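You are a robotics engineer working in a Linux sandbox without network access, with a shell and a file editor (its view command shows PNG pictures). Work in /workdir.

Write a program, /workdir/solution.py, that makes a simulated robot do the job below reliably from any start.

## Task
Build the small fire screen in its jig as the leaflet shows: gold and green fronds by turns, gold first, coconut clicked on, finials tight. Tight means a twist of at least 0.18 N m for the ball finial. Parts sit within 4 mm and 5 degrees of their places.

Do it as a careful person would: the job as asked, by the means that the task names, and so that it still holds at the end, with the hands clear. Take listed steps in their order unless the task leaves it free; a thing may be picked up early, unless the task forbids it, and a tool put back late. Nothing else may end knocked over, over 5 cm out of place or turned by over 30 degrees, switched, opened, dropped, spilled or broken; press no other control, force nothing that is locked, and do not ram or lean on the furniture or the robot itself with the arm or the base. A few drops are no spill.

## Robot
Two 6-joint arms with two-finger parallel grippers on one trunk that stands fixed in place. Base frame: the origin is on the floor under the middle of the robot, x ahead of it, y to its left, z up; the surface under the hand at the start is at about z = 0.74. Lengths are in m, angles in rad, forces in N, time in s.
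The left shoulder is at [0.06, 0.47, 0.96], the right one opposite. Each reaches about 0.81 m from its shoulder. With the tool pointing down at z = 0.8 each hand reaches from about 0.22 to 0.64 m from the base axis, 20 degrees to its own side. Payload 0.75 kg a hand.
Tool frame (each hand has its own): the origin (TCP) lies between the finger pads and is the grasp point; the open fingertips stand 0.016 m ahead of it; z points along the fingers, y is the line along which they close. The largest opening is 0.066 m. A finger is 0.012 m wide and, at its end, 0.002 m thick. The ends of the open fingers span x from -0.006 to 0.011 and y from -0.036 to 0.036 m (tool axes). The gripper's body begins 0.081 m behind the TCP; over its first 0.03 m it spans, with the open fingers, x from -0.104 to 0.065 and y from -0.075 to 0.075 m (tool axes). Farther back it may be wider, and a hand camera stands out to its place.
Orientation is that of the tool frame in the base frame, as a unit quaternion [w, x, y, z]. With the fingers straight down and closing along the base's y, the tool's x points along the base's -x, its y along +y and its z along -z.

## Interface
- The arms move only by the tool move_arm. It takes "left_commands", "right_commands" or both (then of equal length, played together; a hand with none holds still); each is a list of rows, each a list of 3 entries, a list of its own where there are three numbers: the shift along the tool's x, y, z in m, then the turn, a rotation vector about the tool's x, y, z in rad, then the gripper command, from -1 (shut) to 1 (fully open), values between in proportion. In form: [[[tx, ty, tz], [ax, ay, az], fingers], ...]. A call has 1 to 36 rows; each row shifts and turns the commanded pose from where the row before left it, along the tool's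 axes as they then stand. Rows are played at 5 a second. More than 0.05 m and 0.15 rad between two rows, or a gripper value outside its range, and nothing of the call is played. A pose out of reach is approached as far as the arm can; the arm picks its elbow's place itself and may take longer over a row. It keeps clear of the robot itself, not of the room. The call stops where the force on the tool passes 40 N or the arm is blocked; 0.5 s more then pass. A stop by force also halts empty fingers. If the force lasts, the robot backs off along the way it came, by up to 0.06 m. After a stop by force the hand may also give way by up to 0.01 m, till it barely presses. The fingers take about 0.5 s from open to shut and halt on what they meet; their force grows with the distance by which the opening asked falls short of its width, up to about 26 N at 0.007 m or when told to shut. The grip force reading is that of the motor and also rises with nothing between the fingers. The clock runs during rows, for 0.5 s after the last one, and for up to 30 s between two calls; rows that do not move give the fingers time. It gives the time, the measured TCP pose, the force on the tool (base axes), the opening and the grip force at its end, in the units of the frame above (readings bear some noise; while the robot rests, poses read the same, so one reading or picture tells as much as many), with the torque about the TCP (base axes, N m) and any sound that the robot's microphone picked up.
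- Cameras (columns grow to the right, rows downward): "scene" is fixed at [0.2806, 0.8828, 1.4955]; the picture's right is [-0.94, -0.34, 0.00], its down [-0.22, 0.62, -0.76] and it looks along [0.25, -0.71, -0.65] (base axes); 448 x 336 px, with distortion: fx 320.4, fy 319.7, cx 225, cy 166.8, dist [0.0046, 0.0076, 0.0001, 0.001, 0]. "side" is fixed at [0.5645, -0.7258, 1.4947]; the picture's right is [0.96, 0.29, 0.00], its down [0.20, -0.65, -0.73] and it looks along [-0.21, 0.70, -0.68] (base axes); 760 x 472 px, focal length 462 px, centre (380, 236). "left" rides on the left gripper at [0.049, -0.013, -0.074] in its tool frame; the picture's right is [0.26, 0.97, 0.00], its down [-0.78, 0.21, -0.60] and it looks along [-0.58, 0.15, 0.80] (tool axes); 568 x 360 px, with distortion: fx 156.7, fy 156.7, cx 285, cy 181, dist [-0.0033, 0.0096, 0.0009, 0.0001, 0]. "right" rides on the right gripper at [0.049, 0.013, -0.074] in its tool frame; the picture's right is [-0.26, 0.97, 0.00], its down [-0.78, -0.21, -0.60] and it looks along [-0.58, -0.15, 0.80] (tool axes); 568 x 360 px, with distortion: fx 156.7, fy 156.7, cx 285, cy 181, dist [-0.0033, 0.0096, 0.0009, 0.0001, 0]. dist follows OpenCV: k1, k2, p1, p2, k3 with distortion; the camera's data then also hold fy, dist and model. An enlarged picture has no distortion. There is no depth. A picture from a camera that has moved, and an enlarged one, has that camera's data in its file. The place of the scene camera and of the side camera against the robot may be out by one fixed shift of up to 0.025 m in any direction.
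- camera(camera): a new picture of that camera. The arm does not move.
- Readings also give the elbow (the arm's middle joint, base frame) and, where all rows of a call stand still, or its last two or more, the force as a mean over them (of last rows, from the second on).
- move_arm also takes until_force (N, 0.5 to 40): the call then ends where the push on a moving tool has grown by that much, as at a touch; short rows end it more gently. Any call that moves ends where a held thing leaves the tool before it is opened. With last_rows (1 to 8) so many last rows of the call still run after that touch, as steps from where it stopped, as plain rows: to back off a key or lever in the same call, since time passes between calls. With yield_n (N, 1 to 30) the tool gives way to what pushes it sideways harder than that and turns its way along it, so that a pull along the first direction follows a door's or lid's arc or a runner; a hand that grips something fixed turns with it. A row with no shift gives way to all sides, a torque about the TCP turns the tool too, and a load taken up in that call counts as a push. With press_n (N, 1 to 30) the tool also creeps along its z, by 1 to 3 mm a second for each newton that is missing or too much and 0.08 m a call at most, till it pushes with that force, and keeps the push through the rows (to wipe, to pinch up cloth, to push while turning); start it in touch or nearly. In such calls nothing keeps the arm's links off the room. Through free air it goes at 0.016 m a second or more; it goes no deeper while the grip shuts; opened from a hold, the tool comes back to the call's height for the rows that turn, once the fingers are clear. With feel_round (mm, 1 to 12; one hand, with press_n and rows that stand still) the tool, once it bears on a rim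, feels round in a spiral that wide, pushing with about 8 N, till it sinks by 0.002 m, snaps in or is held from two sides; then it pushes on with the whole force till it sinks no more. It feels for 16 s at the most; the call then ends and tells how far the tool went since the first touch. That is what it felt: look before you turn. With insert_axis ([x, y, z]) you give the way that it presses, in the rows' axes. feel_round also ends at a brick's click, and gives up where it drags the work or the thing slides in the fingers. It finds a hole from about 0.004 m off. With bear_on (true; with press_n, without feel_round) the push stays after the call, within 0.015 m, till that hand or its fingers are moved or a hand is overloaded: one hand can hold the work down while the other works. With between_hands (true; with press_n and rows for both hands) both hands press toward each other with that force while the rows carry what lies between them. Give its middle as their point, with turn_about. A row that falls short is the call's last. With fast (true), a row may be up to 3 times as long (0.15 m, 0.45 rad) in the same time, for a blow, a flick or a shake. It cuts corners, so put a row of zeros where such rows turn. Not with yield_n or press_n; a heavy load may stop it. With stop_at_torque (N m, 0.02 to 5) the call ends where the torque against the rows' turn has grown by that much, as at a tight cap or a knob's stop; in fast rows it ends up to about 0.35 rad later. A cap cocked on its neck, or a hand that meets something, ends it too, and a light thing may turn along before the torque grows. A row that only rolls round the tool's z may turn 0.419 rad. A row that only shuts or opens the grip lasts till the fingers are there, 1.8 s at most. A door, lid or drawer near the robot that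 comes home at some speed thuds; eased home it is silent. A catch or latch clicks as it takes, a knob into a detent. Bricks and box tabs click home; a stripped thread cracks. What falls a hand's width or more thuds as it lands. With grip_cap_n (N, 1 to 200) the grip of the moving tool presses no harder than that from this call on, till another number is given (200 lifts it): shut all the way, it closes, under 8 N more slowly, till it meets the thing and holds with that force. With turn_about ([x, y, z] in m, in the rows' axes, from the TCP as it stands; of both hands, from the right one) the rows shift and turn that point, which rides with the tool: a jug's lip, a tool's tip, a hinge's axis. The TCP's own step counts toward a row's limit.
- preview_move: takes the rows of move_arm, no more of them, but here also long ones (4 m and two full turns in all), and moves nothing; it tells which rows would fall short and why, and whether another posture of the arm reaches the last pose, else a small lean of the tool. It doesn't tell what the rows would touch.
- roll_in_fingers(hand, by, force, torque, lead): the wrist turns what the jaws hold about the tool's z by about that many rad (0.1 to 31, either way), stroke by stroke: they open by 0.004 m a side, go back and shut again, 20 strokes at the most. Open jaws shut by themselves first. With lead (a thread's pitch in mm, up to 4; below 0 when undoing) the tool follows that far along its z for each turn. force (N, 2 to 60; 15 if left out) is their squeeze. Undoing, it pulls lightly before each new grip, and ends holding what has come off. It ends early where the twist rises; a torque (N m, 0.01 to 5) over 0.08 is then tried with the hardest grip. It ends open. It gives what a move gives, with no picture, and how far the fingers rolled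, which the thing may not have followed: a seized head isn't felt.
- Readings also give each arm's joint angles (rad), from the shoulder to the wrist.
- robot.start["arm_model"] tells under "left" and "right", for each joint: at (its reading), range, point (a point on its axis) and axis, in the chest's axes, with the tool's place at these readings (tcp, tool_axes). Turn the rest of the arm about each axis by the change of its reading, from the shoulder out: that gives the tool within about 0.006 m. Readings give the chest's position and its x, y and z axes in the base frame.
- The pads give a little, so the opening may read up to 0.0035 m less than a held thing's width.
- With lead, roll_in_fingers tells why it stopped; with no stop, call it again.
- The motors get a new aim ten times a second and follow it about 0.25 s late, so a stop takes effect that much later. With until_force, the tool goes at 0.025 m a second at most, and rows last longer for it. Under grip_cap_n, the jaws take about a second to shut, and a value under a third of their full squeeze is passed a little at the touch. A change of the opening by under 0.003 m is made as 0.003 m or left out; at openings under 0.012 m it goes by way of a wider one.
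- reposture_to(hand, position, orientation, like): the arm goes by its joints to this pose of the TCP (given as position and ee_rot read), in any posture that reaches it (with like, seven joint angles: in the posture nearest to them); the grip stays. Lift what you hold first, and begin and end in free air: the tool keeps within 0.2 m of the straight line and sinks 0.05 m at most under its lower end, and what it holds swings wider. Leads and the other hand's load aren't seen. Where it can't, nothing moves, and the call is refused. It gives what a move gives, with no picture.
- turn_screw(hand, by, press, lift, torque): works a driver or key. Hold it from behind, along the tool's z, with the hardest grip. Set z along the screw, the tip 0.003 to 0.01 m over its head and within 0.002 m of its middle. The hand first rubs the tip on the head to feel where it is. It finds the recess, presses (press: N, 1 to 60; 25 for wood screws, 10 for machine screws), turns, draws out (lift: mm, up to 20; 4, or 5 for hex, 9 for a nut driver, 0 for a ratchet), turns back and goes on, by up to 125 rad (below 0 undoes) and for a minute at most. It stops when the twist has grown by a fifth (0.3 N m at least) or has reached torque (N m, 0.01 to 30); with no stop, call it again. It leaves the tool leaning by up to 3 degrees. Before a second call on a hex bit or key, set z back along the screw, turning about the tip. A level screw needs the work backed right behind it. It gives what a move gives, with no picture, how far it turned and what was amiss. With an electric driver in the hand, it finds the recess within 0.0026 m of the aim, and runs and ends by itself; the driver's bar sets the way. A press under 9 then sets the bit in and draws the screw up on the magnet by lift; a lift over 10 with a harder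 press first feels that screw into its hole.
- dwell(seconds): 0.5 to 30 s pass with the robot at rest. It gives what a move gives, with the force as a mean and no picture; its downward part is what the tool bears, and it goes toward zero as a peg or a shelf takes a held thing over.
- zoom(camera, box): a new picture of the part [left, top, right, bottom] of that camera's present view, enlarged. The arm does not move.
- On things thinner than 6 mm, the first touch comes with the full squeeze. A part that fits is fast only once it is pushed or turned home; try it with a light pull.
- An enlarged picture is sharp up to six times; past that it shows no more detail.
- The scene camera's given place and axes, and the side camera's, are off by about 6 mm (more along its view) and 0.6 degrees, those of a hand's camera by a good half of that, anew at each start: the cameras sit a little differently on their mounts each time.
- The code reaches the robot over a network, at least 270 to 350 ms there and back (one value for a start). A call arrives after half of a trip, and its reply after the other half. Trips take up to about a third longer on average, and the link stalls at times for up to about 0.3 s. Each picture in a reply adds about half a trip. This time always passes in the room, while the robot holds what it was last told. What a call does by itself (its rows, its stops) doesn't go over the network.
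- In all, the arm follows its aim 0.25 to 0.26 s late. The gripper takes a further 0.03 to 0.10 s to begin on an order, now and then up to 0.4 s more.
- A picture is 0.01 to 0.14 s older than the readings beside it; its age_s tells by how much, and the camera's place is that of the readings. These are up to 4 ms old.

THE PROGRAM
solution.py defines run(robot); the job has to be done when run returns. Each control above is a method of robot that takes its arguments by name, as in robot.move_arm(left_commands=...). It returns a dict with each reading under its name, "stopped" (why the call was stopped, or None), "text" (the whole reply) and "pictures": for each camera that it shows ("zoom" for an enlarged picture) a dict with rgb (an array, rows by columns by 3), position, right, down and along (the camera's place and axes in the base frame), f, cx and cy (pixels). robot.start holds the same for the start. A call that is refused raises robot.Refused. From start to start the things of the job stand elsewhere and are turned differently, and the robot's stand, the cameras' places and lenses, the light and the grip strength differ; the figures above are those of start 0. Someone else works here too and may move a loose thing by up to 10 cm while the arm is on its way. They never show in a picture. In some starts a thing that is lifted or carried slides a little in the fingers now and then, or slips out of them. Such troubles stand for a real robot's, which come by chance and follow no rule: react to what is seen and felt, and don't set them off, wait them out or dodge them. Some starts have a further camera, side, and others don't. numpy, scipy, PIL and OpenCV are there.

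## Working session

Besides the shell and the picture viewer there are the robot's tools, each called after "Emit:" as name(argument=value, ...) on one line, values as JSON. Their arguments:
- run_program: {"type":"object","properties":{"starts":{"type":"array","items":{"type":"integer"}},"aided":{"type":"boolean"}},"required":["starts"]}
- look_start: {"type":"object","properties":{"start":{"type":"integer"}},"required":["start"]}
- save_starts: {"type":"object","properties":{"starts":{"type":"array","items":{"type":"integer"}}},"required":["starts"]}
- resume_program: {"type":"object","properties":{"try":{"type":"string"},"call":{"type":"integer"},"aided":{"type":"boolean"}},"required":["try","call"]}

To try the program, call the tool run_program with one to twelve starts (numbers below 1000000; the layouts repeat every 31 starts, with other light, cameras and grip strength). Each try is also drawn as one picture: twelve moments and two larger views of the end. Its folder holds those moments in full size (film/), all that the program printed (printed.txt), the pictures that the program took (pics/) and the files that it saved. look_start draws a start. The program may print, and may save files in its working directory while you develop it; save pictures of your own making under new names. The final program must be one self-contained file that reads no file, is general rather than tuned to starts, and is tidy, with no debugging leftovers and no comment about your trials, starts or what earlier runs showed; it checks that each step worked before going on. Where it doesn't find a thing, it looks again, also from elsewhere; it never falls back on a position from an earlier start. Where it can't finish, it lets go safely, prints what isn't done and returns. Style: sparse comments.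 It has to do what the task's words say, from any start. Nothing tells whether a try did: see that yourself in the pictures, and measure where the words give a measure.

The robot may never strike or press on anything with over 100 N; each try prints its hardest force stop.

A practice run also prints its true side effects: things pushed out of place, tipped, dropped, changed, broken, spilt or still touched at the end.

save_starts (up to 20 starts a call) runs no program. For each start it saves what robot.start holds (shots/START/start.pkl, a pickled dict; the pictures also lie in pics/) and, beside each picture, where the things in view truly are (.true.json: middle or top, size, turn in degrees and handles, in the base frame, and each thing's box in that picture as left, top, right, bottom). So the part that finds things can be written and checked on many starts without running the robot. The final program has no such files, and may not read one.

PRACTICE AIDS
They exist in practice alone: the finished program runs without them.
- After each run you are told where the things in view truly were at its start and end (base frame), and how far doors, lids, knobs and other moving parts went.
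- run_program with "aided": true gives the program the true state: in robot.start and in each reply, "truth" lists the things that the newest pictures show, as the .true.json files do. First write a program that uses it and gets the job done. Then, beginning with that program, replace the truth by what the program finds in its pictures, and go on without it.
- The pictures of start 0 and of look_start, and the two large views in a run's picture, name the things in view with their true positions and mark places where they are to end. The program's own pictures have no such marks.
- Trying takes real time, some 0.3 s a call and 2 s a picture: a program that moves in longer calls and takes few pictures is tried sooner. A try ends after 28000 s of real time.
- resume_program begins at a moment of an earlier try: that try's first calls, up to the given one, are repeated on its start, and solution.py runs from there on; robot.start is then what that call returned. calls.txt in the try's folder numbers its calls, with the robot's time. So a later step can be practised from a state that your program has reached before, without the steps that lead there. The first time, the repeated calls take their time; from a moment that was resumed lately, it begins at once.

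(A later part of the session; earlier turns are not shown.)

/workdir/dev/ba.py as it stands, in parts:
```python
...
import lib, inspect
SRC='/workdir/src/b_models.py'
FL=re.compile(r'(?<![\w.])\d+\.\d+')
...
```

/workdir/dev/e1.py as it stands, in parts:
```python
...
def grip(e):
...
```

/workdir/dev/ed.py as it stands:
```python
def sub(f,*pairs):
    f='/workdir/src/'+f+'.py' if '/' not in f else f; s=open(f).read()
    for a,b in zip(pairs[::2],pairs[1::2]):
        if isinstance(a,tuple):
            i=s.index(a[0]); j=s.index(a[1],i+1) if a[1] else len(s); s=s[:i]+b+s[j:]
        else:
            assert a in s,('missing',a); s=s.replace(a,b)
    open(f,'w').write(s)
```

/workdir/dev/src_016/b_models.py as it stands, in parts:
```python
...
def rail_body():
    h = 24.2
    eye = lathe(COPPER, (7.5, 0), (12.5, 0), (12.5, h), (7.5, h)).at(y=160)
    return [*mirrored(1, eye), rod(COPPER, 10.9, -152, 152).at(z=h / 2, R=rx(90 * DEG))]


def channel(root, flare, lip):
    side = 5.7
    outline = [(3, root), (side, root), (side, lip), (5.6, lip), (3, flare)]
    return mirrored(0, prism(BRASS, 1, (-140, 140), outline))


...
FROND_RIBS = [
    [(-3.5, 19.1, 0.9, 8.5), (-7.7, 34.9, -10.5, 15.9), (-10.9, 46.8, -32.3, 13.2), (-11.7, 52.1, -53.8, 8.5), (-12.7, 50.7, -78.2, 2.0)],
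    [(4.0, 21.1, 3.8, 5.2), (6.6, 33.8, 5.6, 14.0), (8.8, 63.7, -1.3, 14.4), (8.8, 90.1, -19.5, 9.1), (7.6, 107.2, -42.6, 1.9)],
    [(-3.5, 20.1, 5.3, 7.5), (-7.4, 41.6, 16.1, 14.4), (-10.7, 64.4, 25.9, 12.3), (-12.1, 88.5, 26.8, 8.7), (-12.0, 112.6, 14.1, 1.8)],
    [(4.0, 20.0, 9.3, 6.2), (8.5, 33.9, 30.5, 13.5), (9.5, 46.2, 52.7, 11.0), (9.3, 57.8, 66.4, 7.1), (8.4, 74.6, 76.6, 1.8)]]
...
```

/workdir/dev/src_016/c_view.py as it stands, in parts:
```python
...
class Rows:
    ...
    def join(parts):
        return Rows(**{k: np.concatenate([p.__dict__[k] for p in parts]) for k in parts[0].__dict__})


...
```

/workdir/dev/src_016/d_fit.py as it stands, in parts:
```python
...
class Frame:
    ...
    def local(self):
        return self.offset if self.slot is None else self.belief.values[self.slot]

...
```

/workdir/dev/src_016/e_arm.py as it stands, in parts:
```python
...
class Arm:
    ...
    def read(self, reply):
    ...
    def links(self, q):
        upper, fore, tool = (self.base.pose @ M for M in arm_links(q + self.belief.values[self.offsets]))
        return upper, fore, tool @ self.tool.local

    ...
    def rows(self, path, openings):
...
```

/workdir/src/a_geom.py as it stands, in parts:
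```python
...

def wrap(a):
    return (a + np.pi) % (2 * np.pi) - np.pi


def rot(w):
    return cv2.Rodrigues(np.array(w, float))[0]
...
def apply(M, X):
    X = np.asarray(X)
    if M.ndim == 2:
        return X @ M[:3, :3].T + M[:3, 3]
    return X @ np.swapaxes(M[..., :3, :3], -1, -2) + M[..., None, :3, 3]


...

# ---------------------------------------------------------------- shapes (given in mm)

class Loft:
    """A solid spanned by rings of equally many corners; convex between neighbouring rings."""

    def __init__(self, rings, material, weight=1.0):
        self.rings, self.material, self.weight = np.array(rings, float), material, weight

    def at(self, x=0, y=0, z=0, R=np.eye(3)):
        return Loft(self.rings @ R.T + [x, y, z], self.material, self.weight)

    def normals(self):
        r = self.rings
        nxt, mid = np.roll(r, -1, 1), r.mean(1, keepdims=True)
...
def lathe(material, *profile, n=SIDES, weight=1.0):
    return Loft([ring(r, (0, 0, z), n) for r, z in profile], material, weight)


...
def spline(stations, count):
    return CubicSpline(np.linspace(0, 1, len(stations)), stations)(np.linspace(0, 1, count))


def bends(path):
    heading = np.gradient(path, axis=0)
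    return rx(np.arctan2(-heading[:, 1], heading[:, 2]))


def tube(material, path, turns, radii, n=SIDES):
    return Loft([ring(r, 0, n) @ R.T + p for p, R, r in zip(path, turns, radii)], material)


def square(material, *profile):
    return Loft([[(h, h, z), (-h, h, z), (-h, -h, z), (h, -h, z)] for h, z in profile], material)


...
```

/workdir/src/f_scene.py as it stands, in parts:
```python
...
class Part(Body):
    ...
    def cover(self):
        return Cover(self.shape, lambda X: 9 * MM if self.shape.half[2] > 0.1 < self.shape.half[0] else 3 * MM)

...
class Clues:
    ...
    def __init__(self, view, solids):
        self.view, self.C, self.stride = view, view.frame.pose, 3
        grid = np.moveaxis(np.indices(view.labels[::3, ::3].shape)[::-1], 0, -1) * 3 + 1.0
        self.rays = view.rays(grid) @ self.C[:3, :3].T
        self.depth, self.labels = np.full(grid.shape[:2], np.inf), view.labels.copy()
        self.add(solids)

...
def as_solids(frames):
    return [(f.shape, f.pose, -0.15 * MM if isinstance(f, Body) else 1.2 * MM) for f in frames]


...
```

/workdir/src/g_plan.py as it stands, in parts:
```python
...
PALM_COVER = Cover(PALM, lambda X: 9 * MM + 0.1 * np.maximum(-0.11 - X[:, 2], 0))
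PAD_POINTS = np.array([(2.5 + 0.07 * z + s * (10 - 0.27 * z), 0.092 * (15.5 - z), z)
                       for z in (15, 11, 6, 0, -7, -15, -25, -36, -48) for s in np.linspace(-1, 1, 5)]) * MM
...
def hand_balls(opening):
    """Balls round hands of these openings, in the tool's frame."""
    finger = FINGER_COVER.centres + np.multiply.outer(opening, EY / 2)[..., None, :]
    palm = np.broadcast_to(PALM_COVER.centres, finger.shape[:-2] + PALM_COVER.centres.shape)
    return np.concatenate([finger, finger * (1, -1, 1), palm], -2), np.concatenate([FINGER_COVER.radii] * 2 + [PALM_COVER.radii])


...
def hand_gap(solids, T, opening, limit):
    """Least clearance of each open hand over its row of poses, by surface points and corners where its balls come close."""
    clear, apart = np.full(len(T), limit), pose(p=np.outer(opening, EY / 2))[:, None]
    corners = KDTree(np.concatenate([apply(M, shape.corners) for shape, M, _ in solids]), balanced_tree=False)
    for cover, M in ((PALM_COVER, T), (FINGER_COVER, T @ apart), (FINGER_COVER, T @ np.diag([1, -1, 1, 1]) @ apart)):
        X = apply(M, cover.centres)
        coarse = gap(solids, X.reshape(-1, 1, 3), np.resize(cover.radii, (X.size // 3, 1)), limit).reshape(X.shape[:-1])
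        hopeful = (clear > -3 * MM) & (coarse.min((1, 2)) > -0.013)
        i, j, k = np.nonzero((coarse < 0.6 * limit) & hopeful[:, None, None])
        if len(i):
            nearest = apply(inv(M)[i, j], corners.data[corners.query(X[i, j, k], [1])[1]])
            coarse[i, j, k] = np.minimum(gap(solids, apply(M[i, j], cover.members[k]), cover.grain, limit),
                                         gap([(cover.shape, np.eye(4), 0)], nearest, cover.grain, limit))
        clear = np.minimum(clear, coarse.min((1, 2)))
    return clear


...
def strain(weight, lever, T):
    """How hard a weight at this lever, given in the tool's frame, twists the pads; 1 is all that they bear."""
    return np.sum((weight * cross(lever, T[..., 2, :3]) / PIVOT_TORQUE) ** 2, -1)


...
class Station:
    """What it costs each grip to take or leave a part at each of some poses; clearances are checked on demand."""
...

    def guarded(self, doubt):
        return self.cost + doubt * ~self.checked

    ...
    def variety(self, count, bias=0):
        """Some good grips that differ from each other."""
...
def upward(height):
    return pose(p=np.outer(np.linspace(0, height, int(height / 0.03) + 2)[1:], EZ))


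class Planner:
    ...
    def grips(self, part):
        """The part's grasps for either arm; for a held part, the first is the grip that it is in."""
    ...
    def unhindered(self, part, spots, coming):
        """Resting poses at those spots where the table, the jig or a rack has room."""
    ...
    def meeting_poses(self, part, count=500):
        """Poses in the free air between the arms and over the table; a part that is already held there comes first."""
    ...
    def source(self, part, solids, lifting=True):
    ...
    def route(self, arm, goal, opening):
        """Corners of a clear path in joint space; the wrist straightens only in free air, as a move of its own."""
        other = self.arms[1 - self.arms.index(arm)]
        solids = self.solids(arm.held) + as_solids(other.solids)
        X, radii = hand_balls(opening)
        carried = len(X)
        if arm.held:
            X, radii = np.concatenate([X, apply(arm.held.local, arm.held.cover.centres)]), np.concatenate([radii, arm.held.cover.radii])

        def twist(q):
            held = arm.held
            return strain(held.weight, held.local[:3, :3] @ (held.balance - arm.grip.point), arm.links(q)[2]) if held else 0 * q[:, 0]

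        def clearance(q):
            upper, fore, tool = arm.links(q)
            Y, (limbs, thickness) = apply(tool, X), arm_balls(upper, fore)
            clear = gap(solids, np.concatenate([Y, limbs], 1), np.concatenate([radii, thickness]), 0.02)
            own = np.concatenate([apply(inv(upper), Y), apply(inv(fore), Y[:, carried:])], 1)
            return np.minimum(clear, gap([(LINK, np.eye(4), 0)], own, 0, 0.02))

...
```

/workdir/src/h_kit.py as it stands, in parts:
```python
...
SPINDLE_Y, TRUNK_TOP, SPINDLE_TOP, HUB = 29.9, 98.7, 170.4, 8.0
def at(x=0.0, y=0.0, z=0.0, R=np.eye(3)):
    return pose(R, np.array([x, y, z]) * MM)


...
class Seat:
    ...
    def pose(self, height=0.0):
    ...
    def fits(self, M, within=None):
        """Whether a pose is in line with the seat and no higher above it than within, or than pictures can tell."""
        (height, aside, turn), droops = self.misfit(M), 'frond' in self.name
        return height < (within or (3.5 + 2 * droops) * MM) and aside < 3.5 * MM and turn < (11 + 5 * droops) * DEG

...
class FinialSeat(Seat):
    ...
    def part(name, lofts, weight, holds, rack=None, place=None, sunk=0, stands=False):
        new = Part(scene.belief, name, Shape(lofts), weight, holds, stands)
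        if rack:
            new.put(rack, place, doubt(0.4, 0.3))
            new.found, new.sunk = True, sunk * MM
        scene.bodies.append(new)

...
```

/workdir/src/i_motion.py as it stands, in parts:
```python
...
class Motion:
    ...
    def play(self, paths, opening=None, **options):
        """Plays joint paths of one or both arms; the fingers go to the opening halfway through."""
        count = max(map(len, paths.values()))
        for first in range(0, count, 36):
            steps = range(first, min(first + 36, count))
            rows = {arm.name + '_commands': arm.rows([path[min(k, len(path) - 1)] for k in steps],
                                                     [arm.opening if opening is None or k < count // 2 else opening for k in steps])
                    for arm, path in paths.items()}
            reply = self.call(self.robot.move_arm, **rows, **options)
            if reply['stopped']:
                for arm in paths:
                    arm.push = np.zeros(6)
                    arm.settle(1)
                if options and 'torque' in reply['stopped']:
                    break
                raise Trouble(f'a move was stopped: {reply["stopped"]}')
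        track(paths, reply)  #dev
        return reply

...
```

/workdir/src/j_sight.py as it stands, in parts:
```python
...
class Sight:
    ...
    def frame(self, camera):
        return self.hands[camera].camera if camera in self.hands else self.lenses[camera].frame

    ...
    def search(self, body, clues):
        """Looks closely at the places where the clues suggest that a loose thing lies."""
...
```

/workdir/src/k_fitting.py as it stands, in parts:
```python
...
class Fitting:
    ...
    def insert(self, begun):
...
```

```bash
cd /workdir; cat src/b_models.py; cat dev/lib.py
```

```text
def jig_shape():
    side = prism(STEEL, 0, (50.0, 76.1), [(4.0, 10), (11.3, 10), (10.8, 28.7), (9.1, 30.6), (4.4, 24.7)])
    end = prism(STEEL, 1, np.array([-1, 1]) * 11.2, [(76, 10), (85.1, 10), (85.1, 28.8), (81.0, 28.6), (75.5, 15.7)])
    bolt = rod(STEEL, 5.4, 10, 13.8, weight=1 / 2).at(74.1, 120.0)
    corner = [s.at(y=160) for s in mirrored(1, side) + [end]] + [bolt]
    return [slab(DARK, 89.8, 189.8, 0, 9.1), slab(WHITE, 10.9, 49.7, 9, 10.2).at(-74.0),
            *mirrored(0, *mirrored(1, *corner))]


def rail_rack_shape():
    posts = [rod(WOOD, 10.9, 18, 35, weight=1 / 2), rod(WOOD, 5.3, 35, 67.4, weight=1 / 2)]
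    return [slab(WOOD, 62.6, 179.2, 0, 18), rod(WOOD, 9.0, 18, 34, weight=1 / 2).at(3, -88),
            *mirrored(0, *mirrored(1, *[s.at(45, 160) for s in posts]))]


def frond_posts():
    return [s.at(x) for x, top in FROND_POSTS
            for s in (rod(WOOD, 9.0, 18, top), square(WOOD, (7 / 2, top), (7 / 2, top + 12.7)))]


def gold_rack_shape():
    return [box(WOOD, -192.5, 126.7, -19.2, 119.1, 0, 18), slab(WOOD, 11.4, 11.3, 18, 39.9).at(-168.1, 30.1),
            *frond_posts()]


def green_rack_shape():
    return [box(WOOD, -122.5, 126.6, -119.1, 19.3, 0, 18), *frond_posts()]


def foot_rack_shape():
    cleats = mirrored(1, slab(WOOD, 12.6, 3.3, 18, 31.7, weight=1 / 2).at(63.0, 8.2))
    cleats = mirrored(1, *[s.at(y=27.5) for s in mirrored(0, *cleats)])
    return [box(WOOD, -249.6, 54.5, -51.9, 51.8, 0, 18), *[s.at(-160.0) for s in cleats],
            *[rod(WOOD, 5, 18, 38, weight=0).at(x, y) for x, y in UPRIGHT_PEGS]]


def panel_rack_shape():
    cheeks = mirrored(1, box(WOOD, 70.5, 109.8, 3.4, 15.3, 18, 54.6, weight=1 / 2))
    return [slab(WOOD, 154.7, 44.3, 0, 18), *mirrored(0, *cheeks)]


def easel_shape():
    sheet = box(WHITE, 0, 2, -210, 210, 0, 297, weight=0.4).at(z=3, R=ry(30.5 * DEG))
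    apron = [box(TABLE, -30, 0, -212, 212, -1, 0, 0), *mirrored(1, box(TABLE, -30, 150, 212, 290, -1, 0, 0))]
    return [sheet, *apron]


def room_shape():
    table, stand = box(TABLE, 150, 1500, -1500, 1500, 500, 740), box(ROBOT, -500, 200, -800, 800, 500, 840)
    return [table, stand, box(OTHER, 940, 1500, -1500, 1500, 500, 2000), box(ROBOT, -500, 110, -90, 90, 500, 2000)]


def rail_body():
    h = 24.2
    eye = lathe(COPPER, (7.5, 0), (12.5, 0), (12.5, h), (7.5, h)).at(y=160)
    return [*mirrored(1, eye), rod(COPPER, 10.9, -152, 152).at(z=h / 2, R=rx(90 * DEG))]


def channel(root, flare, lip):
    side = 5.7
    outline = [(3, root), (side, root), (side, lip), (5.6, lip), (3, flare)]
    return mirrored(0, prism(BRASS, 1, (-140, 140), outline))


def socketed_rail_shape():
    top = 28.8
    socket = [rod(COPPER, 12.4, -1.6, top), square(COPPER, (27 / 4, top), (27 / 4, top + 1 / 50)), box(COPPER, 10, 34, -5.9, 5.6, 6.9, 16.9)]
    return [*rail_body(), *channel(21, 37.9, 43.1), *[s.at(-42.1, -88.0) for s in socket]]


def plain_rail_shape():
    return [*rail_body(), *channel(3, -6, -11)]


def foot_shape():
    def arc(half, rise, t):
        angle = 2 * np.arctan(rise / half)
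        r = half / np.sin(angle)
        return r * np.sin(t * angle), rise - r + r * np.cos(t * angle)
    h, r, rings = 3.8, 6.4, []
    for t in np.linspace(-1, 1, 13):
        (x0, z0), (x1, z1) = arc(64.0, 24.4, t), arc(75.4, 33.5, t)
        rings.append([(x0, -h, z0), (x0, h, z0), (x1, h, z1 + 5.2), (x1, -h, z1 + 5.3)])
    return [Loft(rings, BRONZE), rod(BRONZE, 11.9, 33.7, 42.7), lathe(BRASS, (r, 43), (r, 91.0), (4.9, 94))]


def trunk_shape():
    lean, top, tenon, spindle = 29.9, 97.8, 5.1, 3.6
    s = spline([(0, 0, 0, 11.3), (0, 1.3, 20, 11.1), (0, 7.6, 40, 10.6), (0, 16.6, 60, 10.2), (0, 27.2, 80, 9.7), (0, lean, top, 10.4)], 9)
    turns = bends(s[:, :3])
    turns[[0, -1]] = np.eye(3)
    head = [square(BRASS, (spindle, 99), (spindle, 162.2)), lathe(BRASS, (4.0, 162), (1.6, 170.0), (1.0, 170.4))]
    return [tube(COPPER, s[:, :3], turns, s[:, 3]), square(BRASS, (3.9, -26.5), (tenon, -24.5), (tenon, 1)), *[p.at(y=lean) for p in head]]


def frond_shape(kind, side):
    s = spline(FROND_RIBS[kind], 9)
    path, turns = s[:, :3], bends(s[:, :3])
    blade = [np.array([(0, w, 0), (-1 / 2, 0, 0), (0, -w, 0), (1 / 2, 0, 0)]) @ R.T + p for p, R, w in zip(path, turns, s[:, 3])]
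    colour, stalk = GOLD if side > 0 else GREEN, np.array([(0, 8, 4), path[0]])
    r = 10.4
    lofts = [rod(colour, r, 0, 8), square(colour, (15 / 4, 8), (15 / 4, 8 + 1 / 50)), tube(colour, stalk, bends(stalk), [2.4] * 2, 8),
             Loft(blade, colour, 2 / 5), tube(OTHER, path, turns, [1] * 8, 8)]
    return [s.at(R=np.diag([1, side, 1])) for s in lofts]


def upright_shape():
    r, thread = 6.7, 4.2
    return [rod(COPPER, 10.8, 0, 201.4), lathe(BRASS, (r, 203), (r, 220.7), (3.9, 226.7)),
            lathe(BRASS, (thread, 224), (thread, 234), (3, 235))]


def finial_shape():
    r, z = 13.3, 27.6
    ball = [(r * np.sin(a), z - r * np.cos(a)) for a in np.arange(30, 180, 16) * DEG]
    return [rod(BRASS, 10.1, 0, 13.0), lathe(BRASS, (9.0, 10), (7.0, 17), weight=0), lathe(BRASS, *ball)]


def coconut_shape():
    return [rod(BRONZE, 9.3, 0, 7.1),
            lathe(BRONZE, (9.1, 7), (10.7, 11), (11.0, 15), (10.5, 19), (7.5, 23), (5.1, 26.0))]


def panel_shape():
    w, h, t, bar = 146, 202, 2.4, 7.2
    return [slab(BRASS, w, t, 0, bar), slab(BRASS, w, t, h - bar, h), slab(MESH, w - 2, 1, 2, h - 2, weight=0),
            *mirrored(0, box(BRASS, w - bar, w, -t, t, 0, h))]


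FROND_POSTS = [(102.0, 107.7), (34.0, 72.6), (-34.0, 37.5), (-102.0, 37.5)]
FROND_RIBS = [
    [(-3.5, 19.1, 0.9, 8.5), (-7.7, 34.9, -10.5, 15.9), (-10.9, 46.8, -32.3, 13.2), (-11.7, 52.1, -53.8, 8.5), (-12.7, 50.7, -78.2, 2.0)],
    [(4.0, 21.1, 3.8, 5.2), (6.6, 33.8, 5.6, 14.0), (8.8, 63.7, -1.3, 14.4), (8.8, 90.1, -19.5, 9.1), (7.6, 107.2, -42.6, 1.9)],
    [(-3.5, 20.1, 5.3, 7.5), (-7.4, 41.6, 16.1, 14.4), (-10.7, 64.4, 25.9, 12.3), (-12.1, 88.5, 26.8, 8.7), (-12.0, 112.6, 14.1, 1.8)],
    [(4.0, 20.0, 9.3, 6.2), (8.5, 33.9, 30.5, 13.5), (9.5, 46.2, 52.7, 11.0), (9.3, 57.8, 66.4, 7.1), (8.4, 74.6, 76.6, 1.8)]]
UPRIGHT_PEGS = [(-25, 27.5), (25, -27.5)]


def finger_shape():
    def level(z, x0, x1, y0, y1):
        inner = (15.5 - z) * 92 / 1000
        return [(x0, inner, z), (x1, inner, z), (x1, y1, z), (x0, y0, z)]
    knuckle = level(-36, -18.9, 19.4, 23.5, 22.6)
    return [Loft([level(15.3, -1.4, 8.7, 1.1, 1.0), knuckle], ROBOT),
            Loft([knuckle, level(-43, -24, 26, 27, 27), level(-51, -29, 29, 28, 28), level(-60, -28, 24, 28, 28)], ROBOT, 0),
            box(ROBOT, -22, 20, 5, 29, -75, -58, 0)]


def palm_shape():
    return [box(ROBOT, -21, 21, -76, 76, -104, -73, 0), box(ROBOT, -40, 31, -26, 26, -135, -85, 0),
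            box(ROBOT, -112, -62, -25, 25, -140, -95, 0), box(ROBOT, -62, -40, -13, 13, -135, -112, 0),
            box(ROBOT, 30, 66, -26, 26, -96, -71, 0), rod(ROBOT, 38, -225, -135, n=8, weight=0)]
import os
os.environ['OPENBLAS_NUM_THREADS']='1'
import glob,pickle,json,re,time,sys
NOTE=[print]
def checkpoint(label): pass
def note(*a): NOTE[0](*a)
for _f in sorted(glob.glob('/workdir/src/[a-y]_*.py')): exec(compile(open(_f).read(),_f,'exec'))
from ms import tile,rect
exec(open('/workdir/dev/dbg.py').read()); del run
def calls(run):
    out=[];f=open(f'/workdir/runs/{run}/calls.pkl','rb')
    try:
        while 1: out.append(pickle.load(f))
    except EOFError: pass
    files=sorted([x for x in glob.glob(f'/workdir/runs/{run}/pics/*.png') if '/000_' not in x],key=lambda s:int(s.split('/')[-1].split('_')[0]))
    k=0;last=None
    for c in out:
        if 'left_position' in c['r']: last=c['r']
        c['last']=last
        if c['name'] in('zoom','camera') and k<len(files): c['file']=files[k];k+=1
    return out
def getview(c):
    p=dict(list(c['r']['pictures'].values())[0]); p['rgb']=np.ascontiguousarray(cv2.imread(c['file'])[:,:,::-1])
    return mkview(p,c['kw']['camera'])
def mkview(p,cam):
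    p=dict(p)
    if 'dist' in p:
        K=np.array([[p['f'],0,p['cx']-.5],[0,p['fy'],p['cy']-.5],[0,0,1]]);K2=K.copy();K2[1,1]=p['f']
        p['rgb']=cv2.undistort(p['rgb'],K,np.array(p['dist']),None,K2)
    v=View(p,cam); v.p=p; return v
def draw(view,p,scale=1,good=None):
    im=cv2.resize(view.rgb[:,:,::-1],None,fx=scale,fy=scale,interpolation=cv2.INTER_CUBIC)
    for k,u in enumerate(p.uv):
        x,y=np.round((u+.5)*scale-.5).astype(int)
        col=((0,255,0) if p.rim[k] else (255,255,0)) if good is None or good[k] else (255,0,255)
        if 0<=y<im.shape[0] and 0<=x<im.shape[1]: im[y:y+2,x:x+2]=col
    return im
def planar(x,y,yaw,z=TABLE_Z): return pose(rz(yaw),(x,y,z))
def from_truth(tr):
    "rack poses from the true part places"
    g=lambda n:[t for t in tr if t['name']==n]; c=lambda n:np.array(g(n)[0]['centre'])
    out={}
    yaw=(g('plain copper rail')[0]['yaw']+90)*DEG
    out['rail_rack']=planar(*c('plain copper rail')[:2],yaw)@shift(.045)
    for col,sg in(('gold',1),('green',-1)):
        yaw=np.median([t['yaw']+90 for t in tr if col in t['name']])*DEG
        out[col+'_rack']=planar(*c(f'arching {col} frond')[:2],yaw)@shift(-.035,-sg*.047)
    u=g('copper upright'); out['foot_rack']=planar(*np.mean([t['centre'][:2] for t in u],0),(u[0]['yaw']+90)*DEG)
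    out['panel_rack']=planar(*c('brass mesh panel')[:2],g('brass mesh panel')[0]['yaw']*DEG)
    return out
```

```bash
cd /workdir; cat > /tmp/e.py <<'EOF'
import sys,re
sys.path.insert(0,'/workdir/dev')
from ed import sub
f='/workdir/src/b_models.py'; s=open(f).read()
i=s.index('FROND_POSTS = '); j=s.index('def finger_shape')
consts=s[i:j]; s=s[:i]+s[j:]
s='# ---------------------------------------------------------------- models of the fixtures, the parts and the hand (in mm)\n\n'+consts.replace('FROND_RIBS = [\n','FROND_RIBS = [  # x, y, z and half width along each blade\n')+s
open(f,'w').write(s)
sub('b_models','weight=1 / 2','weight=0.5','7 / 2','3.5','27 / 4','6.75','top + 1 / 50','top + 0.02','(-1 / 2, 0, 0)','(-0.5, 0, 0)','(1 / 2, 0, 0)','(0.5, 0, 0)',
'(15.5 - z) * 92 / 1000','0.092 * (15.5 - z)','np.array([-1, 1]) * 11.2','(-11.2, 11.2)',
("    socket = [rod(COPPER, 12.4","    return [*rail_body(), *channel(21"),
"""    socket = [rod(COPPER, 12.4, -1.6, top), square(COPPER, (6.75, top), (6.75, top + 0.02)),
              box(COPPER, 10, 34, -5.9, 5.6, 6.9, 16.9)]
""",
("def trunk_shape","def upright_shape"),
'''def trunk_shape():
    lean, tenon, spindle = 29.9, 5.1, 3.6
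    stem = spline([(0, 0, 0, 11.3), (0, 1.3, 20, 11.1), (0, 7.6, 40, 10.6), (0, 16.6, 60, 10.2), (0, 27.2, 80, 9.7),
                   (0, lean, 97.8, 10.4)], 9)
    turns = bends(stem[:, :3])
    turns[[0, -1]] = np.eye(3)
    head = [square(BRASS, (spindle, 99), (spindle, 162.2)), lathe(BRASS, (4.0, 162), (1.6, 170.0), (1.0, 170.4))]
    return [tube(COPPER, stem[:, :3], turns, stem[:, 3]), square(BRASS, (3.9, -26.5), (tenon, -24.5), (tenon, 1)),
            *[s.at(y=lean) for s in head]]


def frond_shape(kind, side):
    stations, colour = spline(FROND_RIBS[kind], 9), GOLD if side > 0 else GREEN
    rib, turns = stations[:, :3], bends(stations[:, :3])
    blade = [np.array([(0, w, 0), (-0.5, 0, 0), (0, -w, 0), (0.5, 0, 0)]) @ R.T + p
             for p, R, w in zip(rib, turns, stations[:, 3])]
    stalk = np.array([(0, 8, 4), rib[0]])
    lofts = [rod(colour, 10.4, 0, 8), square(colour, (3.75, 8), (3.75, 8.02)), tube(colour, stalk, bends(stalk), [2.4] * 2, 8),
             Loft(blade, colour, 0.4), tube(OTHER, rib, turns, [1] * 8, 8)]
    return [s.at(R=np.diag([1, side, 1])) for s in lofts]


''')
sub('a_geom','# ---------------------------------------------------------------- shapes (given in mm)\n\n','# ---------------------------------------------------------------- shapes (given in mm)\n\nSIDES = 18\n\n\n','self.material\n\n\nSIDES = 18\n\n\ndef ring','self.material\n\n\ndef ring')
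sub('g_plan','clear, apart = np.full(len(T), limit), pose(p=np.outer(opening, EY / 2))[:, None]','clear, spread = np.full(len(T), limit), pose(p=np.outer(opening, EY / 2))[:, None]',
'(FINGER_COVER, T @ apart), (FINGER_COVER, T @ np.diag([1, -1, 1, 1]) @ apart)','(FINGER_COVER, T @ spread), (FINGER_COVER, T @ np.diag([1, -1, 1, 1]) @ spread)',
"""    def guarded(self, doubt):
        return self.cost + doubt * ~self.checked""","""    def guarded(self, surcharge):
        return self.cost + surcharge * ~self.checked""")
EOF
python /tmp/e.py
cat > build.py <<'EOF'
import glob,re,sys
parts=[''.join(l for l in open(f) if not l.rstrip().endswith('#dev')).strip('\n') for f in sorted(glob.glob('/workdir/src/[a-y]_*.py'))]
s='\n\n\n'.join(parts)+'\n'
assert not re.search(r'\b(note|checkpoint|show|track|describe|miss|sounds)\(',s), re.findall(r'.*\b(?:note|checkpoint|show|track|describe|miss|sounds)\(.*',s)
compile(s,'solution','exec')
open(sys.argv[1] if len(sys.argv)>1 else '/workdir/final.py','w').write(s)
print(len(s.splitlines()),'lines; longest',max(map(len,s.splitlines())),'; over 130:',sum(len(l)>130 for l in s.splitlines()))
EOF
cp solution.py dev/stub.py; python build.py; python -m pyflakes final.py 2>&1 | head; cat src/e_arm.py
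```

```text
2819 lines; longest 139 ; over 130: 10
python3.13: No module named pyflakes
# ---------------------------------------------------------------- arms

UPPER_ARM, ELBOW_OFFSET, FOREARM, HAND = 0.30585, 0.19595, 0.3, 0.19974
LOWEST = np.array([-3.05, -1.81, 0.04, -3.05, -1.83, -3.05])
HIGHEST = np.array([3.05, 1.22, 3.1, 3.05, 2.19, 3.05])
SOFTNESS = np.array([2.4, 2.42, 2.23, 11.4, 6.4, 20.0]) * 1e-3  # rad per N m
LINK_WEIGHTS = [(7.75, (0, 0, 0.208, 1)), (7.26, (0, 0, 0.186, 1)), (7.85, (-0.01, 0, -0.115, 1))]
LIFT_LIMIT = 11.7  # N m of load beyond which the shoulder can be lowered but not raised
WIDE_OPEN, FULL_GRIP = 0.066, 200
PLAY = doubt(0.2, 0.7)
FINGERS = [Shape([s.at(R=np.diag([1, side, 1])) for s in finger_shape()]) for side in (1, -1)]
PALM = Shape(palm_shape())
LINK = Shape([rod(ROBOT, 48, -45, 320, n=8, weight=0)])


def arm_links(q):
    """Poses of upper arm, forearm and tool as seen from the shoulder."""
    q = np.moveaxis(q, -1, 0)
    upper, fore = rz(q[0]) @ ry(q[1] + ELBOW_OFFSET), rz(q[0]) @ ry(q[1] + q[2])
    tool = fore @ rz(q[3]) @ ry(q[4]) @ rz(q[5])
    elbow = UPPER_ARM * upper[..., 2]
    return pose(upper), pose(fore, elbow), pose(tool, elbow + FOREARM * fore[..., 2] + HAND * tool[..., 2])


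def joint_twists(q):
    """Axis and moment of each joint, one per row."""
    upper, fore, tool = arm_links(q)
    elbow, wrist = fore[:3, 3], apply(tool, -HAND * EZ)
    axes = np.array([EZ, upper[:3, 1], upper[:3, 1], fore[:3, 2], fore[:3, :3] @ rz(q[3])[:, 1], tool[:3, 2]])
    return np.column_stack([axes, cross([0 * EZ, 0 * EZ, elbow, wrist, wrist, wrist], axes)])


def joint_torques(twists, point, force):
    return twists @ np.concatenate([cross(point, force), force])


def arm_angles(T, bend):
    """Joint angles for tool poses as seen from the shoulder, with the wrist bent to the side given by bend."""
    wrist = T[..., :3, 3] - HAND * T[..., :3, 2]
    d = np.clip(norm(wrist), 0.05, UPPER_ARM + FOREARM - 1e-9)
    lean = np.arctan2(norm(wrist[..., :2]), wrist[..., 2])
    upper = lean - np.arccos((UPPER_ARM ** 2 + d * d - FOREARM ** 2) / (2 * UPPER_ARM * d)) - ELBOW_OFFSET
    fore = lean + np.arccos((FOREARM ** 2 + d * d - UPPER_ARM ** 2) / (2 * FOREARM * d))
    waist = np.arctan2(wrist[..., 1], wrist[..., 0])
    W = np.swapaxes(rz(waist) @ ry(fore), -1, -2) @ T[..., :3, :3]
    angles = (waist, upper, fore - upper, np.arctan2(bend * W[..., 1, 2], bend * W[..., 0, 2]),
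              bend * np.arccos(np.clip(W[..., 2, 2], -1, 1)), np.arctan2(bend * W[..., 2, 1], -bend * W[..., 2, 0]))
    return np.stack(np.broadcast_arrays(*angles), -1)


def leeway(q):
    """How far the joints are from their limits, a straight elbow and a straight wrist."""
    limits = np.minimum(q - LOWEST, HIGHEST - q).min(-1)
    return np.minimum(limits, np.minimum(0.6 * (q[..., 2] - ELBOW_OFFSET - 0.2), np.abs(q[..., 4]) - 0.2))


def shoulder_load(q, weight, point):
    """Torque on the shoulder from the arm and from a weight at this point of the tool's frame."""
    links = arm_links(q)
    moment = sum(w * M[..., :2, :] @ centre for (w, centre), M in zip(LINK_WEIGHTS, links))
    moment = moment + weight * ((links[2][..., :2, :3] @ point[..., None])[..., 0] + links[2][..., :2, 3])
    return moment[..., 0] * np.cos(q[..., 0]) + moment[..., 1] * np.sin(q[..., 0])


class Joints(Frame):
    def __init__(self, parent, slot, q):
        super().__init__(parent.belief, parent, slot)
        self.q, self.offsets, self.cached = q, None, None

    def current(self):
        if self.offsets is not self.belief.values[self.slot]:
            self.offsets = self.belief.values[self.slot]
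            self.cached = arm_links(self.q + self.offsets)[2], joint_twists(self.q + self.offsets).T
        return self.cached

    @property
    def local(self):
        return self.current()[0]

    def own_rates(self):
        return adjoint(self.parent.pose) @ self.current()[1]


class Arm:
    """Relates readings to true poses, and wanted joint angles to the commands that give them."""

    def __init__(self, belief, name, start):
        self.belief, self.name, self.side = belief, name, 1 if name == 'left' else -1
        self.signs = np.array([-self.side, 1, 1, -self.side, 1, -self.side])
        self.shoulder = np.array([0.06, 0.47 * self.side, 0.96])
        s = self.side
        mount = pose(square_up([[0.257 * s, -0.7756, -0.5767], [0.9664, 0.206 * s, 0.153 * s], [0, -0.5966, 0.8025]]),
                     (0.0485, -0.013 * s, -0.0737))
        self.base = Frame(belief, None, belief.add(pose(p=self.shoulder), doubt(0.3, 4)))
        self.offsets = belief.add(np.zeros(6), np.diag(np.square([0.015, 0.015, 0.015, 0.033, 0.033, 0.033])))
        self.mount = belief.add(mount, doubt(0.5, (3.5, 3.5, 6)))
        self.play_slots = [belief.add(np.eye(4), PLAY) for _ in range(7)]
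        self.held, self.pictured, self.opening = None, False, WIDE_OPEN
        self.sense, self.push = np.zeros(6), np.zeros(6)
        self.q = self.angles(start)
        self.read(start)
        self.commanded = self.command_for(self.q)

    def angles(self, reply):
        """The coarse joint readings, refined by the finer position reading."""
        q = np.delete(reply[self.name + '_joint angles'], 2) * self.signs
        tip, twists = arm_links(q)[2][:3, 3], joint_twists(q)
        J = twists[:, 3:] + cross(twists[:, :3], tip)
        return q + J @ np.linalg.solve(J.T @ J + 0.04 * np.eye(3), reply[self.name + '_position'] - self.shoulder - tip)

    def read(self, reply):
        belief, q, old = self.belief, self.angles(reply), self.play_slots[0]
        travel = np.abs(q - self.q) @ [2, 2, 2, 1, 1, 1]
        if travel > 0.012:
            if self.pictured:
                self.play_slots, self.pictured = self.play_slots[1:] + [old], False
            belief.fade(old, self.play_slots[0], np.exp(-0.02 - 0.25 * travel), PLAY)
        self.q, self.width = q, reply[self.name + '_grip_width']
        self.tool = Frame(belief, Joints(self.base, self.offsets, q), self.play_slots[0])
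        self.camera = Frame(belief, self.tool, self.mount)
        self.fingers = [Frame(belief, self.tool, offset=shift(y=side * self.width / 2), shape=shape)
                        for side, shape in zip((1, -1), FINGERS)]
        self.solids = self.fingers + [Frame(belief, self.tool, offset=np.eye(4), shape=PALM)]
        self.solids += [Frame(belief, None, offset=M, shape=LINK) for M in self.links(q)[:2]]
        if self.held:
            self.held.parent = self.tool

    def links(self, q):
        upper, fore, tool = (self.base.pose @ M for M in arm_links(q + self.belief.values[self.offsets]))
        return upper, fore, tool @ self.tool.local

    def solve(self, T, bend=None):
        """The readings at which the tool truly has these poses."""
        offsets = self.belief.values[self.offsets]
        bend = np.sign(self.q[4] + offsets[4]) if bend is None else bend
        return arm_angles(inv(self.base.pose) @ T @ inv(self.tool.local), bend) - offsets

    def overloaded(self, q):
        weight, point = (self.held.weight, apply(self.held.local, self.held.balance)) if self.held else (0, EZ)
        return shoulder_load(q, weight, point) > LIFT_LIMIT

    def command_for(self, q):
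        """The pose to command so that the soft joints come to rest at q despite weight, friction and the push."""
        links, twists = arm_links(q), joint_twists(q)
        tool, tip = links[2], links[2][:3, 3]
        weights = [(w, M[:3] @ centre, last) for (w, centre), M, last in zip(LINK_WEIGHTS, links, (1, 2, 5))]
        if self.held:
            weights.append((self.held.weight, apply(tool @ self.held.local, self.held.balance), 5))
        load = sum(joint_torques(twists, point, -w * EZ) * (np.arange(6) <= last) for w, point, last in weights)
        load = load - joint_torques(twists, tip, self.push[3:]) - twists[:, :3] @ self.push[:3]
        friction = (np.array([2.8, 3.2, 2.7, 3.2, 3.7, 2.8]) + [0, 1.45, 1.1, 0, 0, 0] * np.abs(load)) * 1e-3
        return arm_links(q - SOFTNESS * load - [0, 0.0012, 0, 0, 0, 0] + self.sense * friction)[2]

    def rows(self, path, openings):
        rows, last = [], self.q
        for q, opening in zip(path, openings):
            self.sense, last = np.clip(self.sense + (q - last) / 0.0003, -1, 1), q
            step = inv(self.commanded) @ self.command_for(q)
            step = blend(np.eye(4), step, 1 / max(1, norm(step[:3, 3]) / 0.0495, norm(rotvec(step)) / 0.149))
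            rows.append([step[:3, 3].tolist(), rotvec(step).tolist(), float(np.clip(2 * opening / WIDE_OPEN - 1, -1, 1))])
            self.commanded, self.opening = self.commanded @ step, opening
        return rows

    def settle(self, trust):
        """Corrects the commanded pose, which is only reckoned, by where the free arm has come to rest."""
        self.commanded = blend(self.commanded, self.command_for(self.q), trust)


def paced(corners, pace):
    """Joint angles, one set per row, along straight joint moves with the tool going about pace a row."""
    path = []
    for a, b in zip(corners[:-1], corners[1:]):
        T = arm_links(np.linspace(a, b, 9))[2]
        steps = inv(T[:-1]) @ T[1:]
        turn = min(0.125, 5 * pace)
        count = max(8 * norm(steps[:, :3, 3]).max() / pace, 8 * norm(rotvec(steps)).max() / turn, np.abs(b - a).max() / 0.16)
        path += list(np.linspace(a, b, int(count) + 2)[1:])
    before = path[-2] if len(path) > 1 else corners[0]
    return [0.7 * corners[0] + 0.3 * path[0], *path[:-1], 0.25 * before + 0.75 * path[-1], path[-1]]
```

```bash
cd /workdir; awk 'length>130{print FILENAME": "$0}' src/*.py | grep -v '#dev$'; cat > dev/lint.py <<'EOF'
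import ast,re,sys,collections,builtins,symtable
s=open('/workdir/final.py').read(); t=ast.parse(s)
words=collections.Counter(re.findall(r'[A-Za-z_]\w*',re.sub(r'""".*?"""','',s)))
names=set()
for n in ast.walk(t):
    if isinstance(n,(ast.FunctionDef,ast.ClassDef)): names.add(n.name)
    if isinstance(n,ast.Name) and isinstance(n.ctx,ast.Store): names.add(n.id)
    if isinstance(n,ast.Attribute) and isinstance(n.ctx,ast.Store): names.add(n.attr)
    if isinstance(n,ast.alias): names.add(n.asname or n.name)
print('once:',[n for n in names if words[n]==1])
loads={n.attr for n in ast.walk(t) if isinstance(n,ast.Attribute) and isinstance(n.ctx,ast.Load)}
print('attrs never read:',{n.attr for n in ast.walk(t) if isinstance(n,ast.Attribute) and isinstance(n.ctx,ast.Store)}-loads)
for f in ast.walk(t):
    if isinstance(f,ast.FunctionDef):
        st={n.id for n in ast.walk(f) if isinstance(n,ast.Name) and isinstance(n.ctx,ast.Store)}|{a.arg for a in f.args.args}
        ld={n.id for n in ast.walk(f) if isinstance(n,ast.Name) and isinstance(n.ctx,ast.Load)}
        if st-ld-{'_','self'}: print('unused in',f.name,st-ld-{'_','self'})
top=symtable.symtable(s,'x','exec'); g={x.get_name() for x in top.get_symbols() if x.is_assigned() or x.is_imported() or x.is_namespace()}
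def walk(tb):
    for x in tb.get_symbols():
        if x.is_global() and x.get_name() not in g and not hasattr(builtins,x.get_name()): print('undefined',tb.get_name(),x.get_name())
        if tb.get_type()=='function' and x.is_local() and x.get_name() in g: print('shadows',tb.get_name(),x.get_name())
    for c in tb.get_children(): walk(c)
walk(top)
EOF
python dev/lint.py; cat /tmp/kin.out
```

```text
src/b_models.py:     [(-3.5, 19.1, 0.9, 8.5), (-7.7, 34.9, -10.5, 15.9), (-10.9, 46.8, -32.3, 13.2), (-11.7, 52.1, -53.8, 8.5), (-12.7, 50.7, -78.2, 2.0)],
src/b_models.py:     [(-3.5, 20.1, 5.3, 7.5), (-7.4, 41.6, 16.1, 14.4), (-10.7, 64.4, 25.9, 12.3), (-12.1, 88.5, 26.8, 8.7), (-12.0, 112.6, 14.1, 1.8)],
src/g_plan.py:                 grips.point[0], grips.cost[0], grips.firm[0] = apply(inv(arm.grip.pose @ part.local), arm.grip.point), 0, arm.grip.firm
src/g_plan.py:         M = self.unhindered(part, self.scene.jig.pose[:2, 3] + rng.triangular((-0.3, -0.6), (-0.2, -0.1), (0.15, 0.6), (5000, 2)), coming)
src/g_plan.py:             anywhere, ends = Station(self, part, grips, self.meeting_poses(part, 20), upward(0.01), source.solids), goal.variety(30)
src/g_plan.py:             X, radii = np.concatenate([X, apply(arm.held.local, arm.held.cover.centres)]), np.concatenate([radii, arm.held.cover.radii])
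src/g_plan.py:             return strain(held.weight, held.local[:3, :3] @ (held.balance - arm.grip.point), arm.links(q)[2]) if held else 0 * q[:, 0]
src/h_kit.py:     holds += [Hold(at(z=HUB / 2, R=rx(np.pi / 2 + a)), HUB * np.cos(a) + 20.8 * np.sin(abs(a)), (0, 180), (8, 13), 2 + 25 * abs(a), a == 0)
src/h_kit.py:         return part.known and isinstance(part.parent, Body) and self.visits < self.most_visits and self.fits(part.pose, self.depth + MM)
src/i_motion.py:                                                      [arm.opening if opening is None or k < count // 2 else opening for k in steps])
once: ['stride', 'wrap', '__len__', '__getitem__']
attrs never read: {'stride'}
shadows shift z
shadows at z
shadows normals side
shadows edges side
shadows cells side
shadows lathe z
shadows square z
shadows mirrored s
shadows __init__ s
shadows surface s
shadows genexpr s
shadows jig_shape side
shadows jig_shape s
shadows rail_rack_shape s
shadows frond_posts s
shadows foot_rack_shape s
shadows channel side
shadows socketed_rail_shape s
shadows trunk_shape s
shadows frond_shape side
shadows frond_shape s
shadows finial_shape z
shadows level z
shadows edge_points s
shadows visible_points z
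shadows edge_candidates s
shadows doubt about
shadows climb z
shadows __init__ s
shadows read side
shadows fit z
shadows guesses s
shadows hands_apart side
shadows way_out s
shadows route side
shadows at z
shadows trunk_holds z
shadows frond_holds side
shadows upright_holds z
shadows stock side
shadows stock z
shadows leaflet z
shadows lookouts side
shadows __init__ s
shadows genexpr s
shadows step s
```

```bash
cd /workdir; cat > /tmp/e.py <<'EOF'
import sys,re
sys.path.insert(0,'/workdir/dev')
from ed import sub
sub('b_models',("FROND_RIBS = [","UPRIGHT_PEGS"),
'''FROND_RIBS = [  # x, y, z and half width along each blade
    [(-3.5, 19.1, 0.9, 8.5), (-7.7, 34.9, -10.5, 15.9), (-10.9, 46.8, -32.3, 13.2), (-11.7, 52.1, -53.8, 8.5),
     (-12.7, 50.7, -78.2, 2.0)],
    [(4.0, 21.1, 3.8, 5.2), (6.6, 33.8, 5.6, 14.0), (8.8, 63.7, -1.3, 14.4), (8.8, 90.1, -19.5, 9.1),
     (7.6, 107.2, -42.6, 1.9)],
    [(-3.5, 20.1, 5.3, 7.5), (-7.4, 41.6, 16.1, 14.4), (-10.7, 64.4, 25.9, 12.3), (-12.1, 88.5, 26.8, 8.7),
     (-12.0, 112.6, 14.1, 1.8)],
    [(4.0, 20.0, 9.3, 6.2), (8.5, 33.9, 30.5, 13.5), (9.5, 46.2, 52.7, 11.0), (9.3, 57.8, 66.4, 7.1),
     (8.4, 74.6, 76.6, 1.8)]]
''')
sub('g_plan',
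"                grips.point[0], grips.cost[0], grips.firm[0] = apply(inv(arm.grip.pose @ part.local), arm.grip.point), 0, arm.grip.firm\n",
"                grips.point[0] = apply(inv(arm.grip.pose @ part.local), arm.grip.point)\n                grips.cost[0], grips.firm[0] = 0, arm.grip.firm\n",
"        M = self.unhindered(part, self.scene.jig.pose[:2, 3] + rng.triangular((-0.3, -0.6), (-0.2, -0.1), (0.15, 0.6), (5000, 2)), coming)\n",
"        spots = self.scene.jig.pose[:2, 3] + rng.triangular((-0.3, -0.6), (-0.2, -0.1), (0.15, 0.6), (5000, 2))\n        M = self.unhindered(part, spots, coming)\n",
"            anywhere, ends = Station(self, part, grips, self.meeting_poses(part, 20), upward(0.01), source.solids), goal.variety(30)\n",
"            anywhere = Station(self, part, grips, self.meeting_poses(part, 20), upward(0.01), source.solids)\n            ends = goal.variety(30)\n",
("        other = self.arms[1 - self.arms.index(arm)]\n        solids = self.solids(arm.held)","        def clearance(q)"),
"""        other, held = self.arms[1 - self.arms.index(arm)], arm.held
        solids = self.solids(held) + as_solids(other.solids)
        X, radii = hand_balls(opening)
        carried = len(X)
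        if held:
            X, radii = np.concatenate([X, apply(held.local, held.cover.centres)]), np.concatenate([radii, held.cover.radii])

        def twist(q):
            if not held:
                return np.zeros(len(q))
            return strain(held.weight, held.local[:3, :3] @ (held.balance - arm.grip.point), arm.links(q)[2])

""")
sub('h_kit',"""    holds += [Hold(at(z=HUB / 2, R=rx(np.pi / 2 + a)), HUB * np.cos(a) + 20.8 * np.sin(abs(a)), (0, 180), (8, 13), 2 + 25 * abs(a), a == 0)
              for a in slants]""","""    holds += [Hold(at(z=HUB / 2, R=rx(np.pi / 2 + a)), HUB * np.cos(a) + 20.8 * np.sin(abs(a)), (0, 180), (8, 13),
                   2 + 25 * abs(a), a == 0) for a in slants]""",
"        return part.known and isinstance(part.parent, Body) and self.visits < self.most_visits and self.fits(part.pose, self.depth + MM)",
"        hosted = part.known and isinstance(part.parent, Body)\n        return hosted and self.visits < self.most_visits and self.fits(part.pose, self.depth + MM)")
sub('i_motion',("            steps = range(first","            reply = self.call"),
"""            steps, rows = range(first, min(first + 36, count)), {}
            for arm, path in paths.items():
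                openings = [arm.opening if opening is None or k < count // 2 else opening for k in steps]
                rows[arm.name + '_commands'] = arm.rows([path[min(k, len(path) - 1)] for k in steps], openings)
""")
sub('f_scene','self.view, self.C, self.stride = view, view.frame.pose, 3','self.view, self.C = view, view.frame.pose')
sub('a_geom',"def wrap(a):\n    return (a + np.pi) % (2 * np.pi) - np.pi\n\n\n","")
s=open('/workdir/src/h_kit.py').read(); s=re.sub(r'(?<![\w_])about\(','both_ways(',s); open('/workdir/src/h_kit.py','w').write(s)
EOF
python /tmp/e.py; python build.py; grep -n "wrap(" dev/*.py | head -5; cat src/c_view.py src/d_fit.py | grep -n "#" | head -20; sleep 420; cat /tmp/kin.out
```

```text
2824 lines; longest 130 ; over 130: 0
1:# ---------------------------------------------------------------- pictures
12:# Per material: mean of the three features, their spreads, and how the third follows the second.
203:# ---------------------------------------------------------------- estimation
31 [0.54 0.12]  sim 1166 cpu 53
32 [0.59 0.02] argo:!no grip brings arching gold !L>RkLkR(20s) rigo:L>RkL(9s) upgo:L>RkL(9s) pa:L!panel does not stand straigh!!no grip brings panel to its !!no grip brings panel to its !!no grip brings panel to its !!no grip brings panel to its !!no grip brings panel to its !!no grip brings panel to its !!no grip brings panel to its ! FAIL(35s) sim 1306 cpu 110
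33 [0.54 0.01] upgo:L>RkL(10s) sim 1135 cpu 55
34 [0.53 0.1 ]  sim 1116 cpu 48
35 [0.59 0.05] argr:R>LkR!no clear path for right arm!R!no clear path for right arm!R(18s) upgo:L>RkL(10s) co:R_R_L pa:L!panel does not stand straigh!!no grip brings panel to its !!no grip brings panel to its !L(9s) plra:L!plain rail does not go in!!plain rail does not go in!!plain rail does not go in!!plain rail does not go in!!plain rail does not go in!!plain rail does not go in!!plain rail does not go in!!plain rail does not go in! FAIL sim 3374 cpu 77
36 [0.54 0.11]  sim 1115 cpu 42
37 [0.54 0.12]  sim 1133 cpu 46
38 [0.54 0.16]  sim 1145 cpu 45
39 [0.54 0.11] fo:R_L>R argr:R>LkR(11s) up:R>!no clear path for right arm!L(8s) sim 1300 cpu 70
40 [0.54 0.22] drgr:R>LkR(9s) sim 1168 cpu 50
41 [0.58 0.11] rigo:L>RkL!no clear path for left arm!L(16s) co:R_R_L sim 1232 cpu 61
42 [0.54 0.11] argr:R>LkR(9s) sim 1167 cpu 50
```

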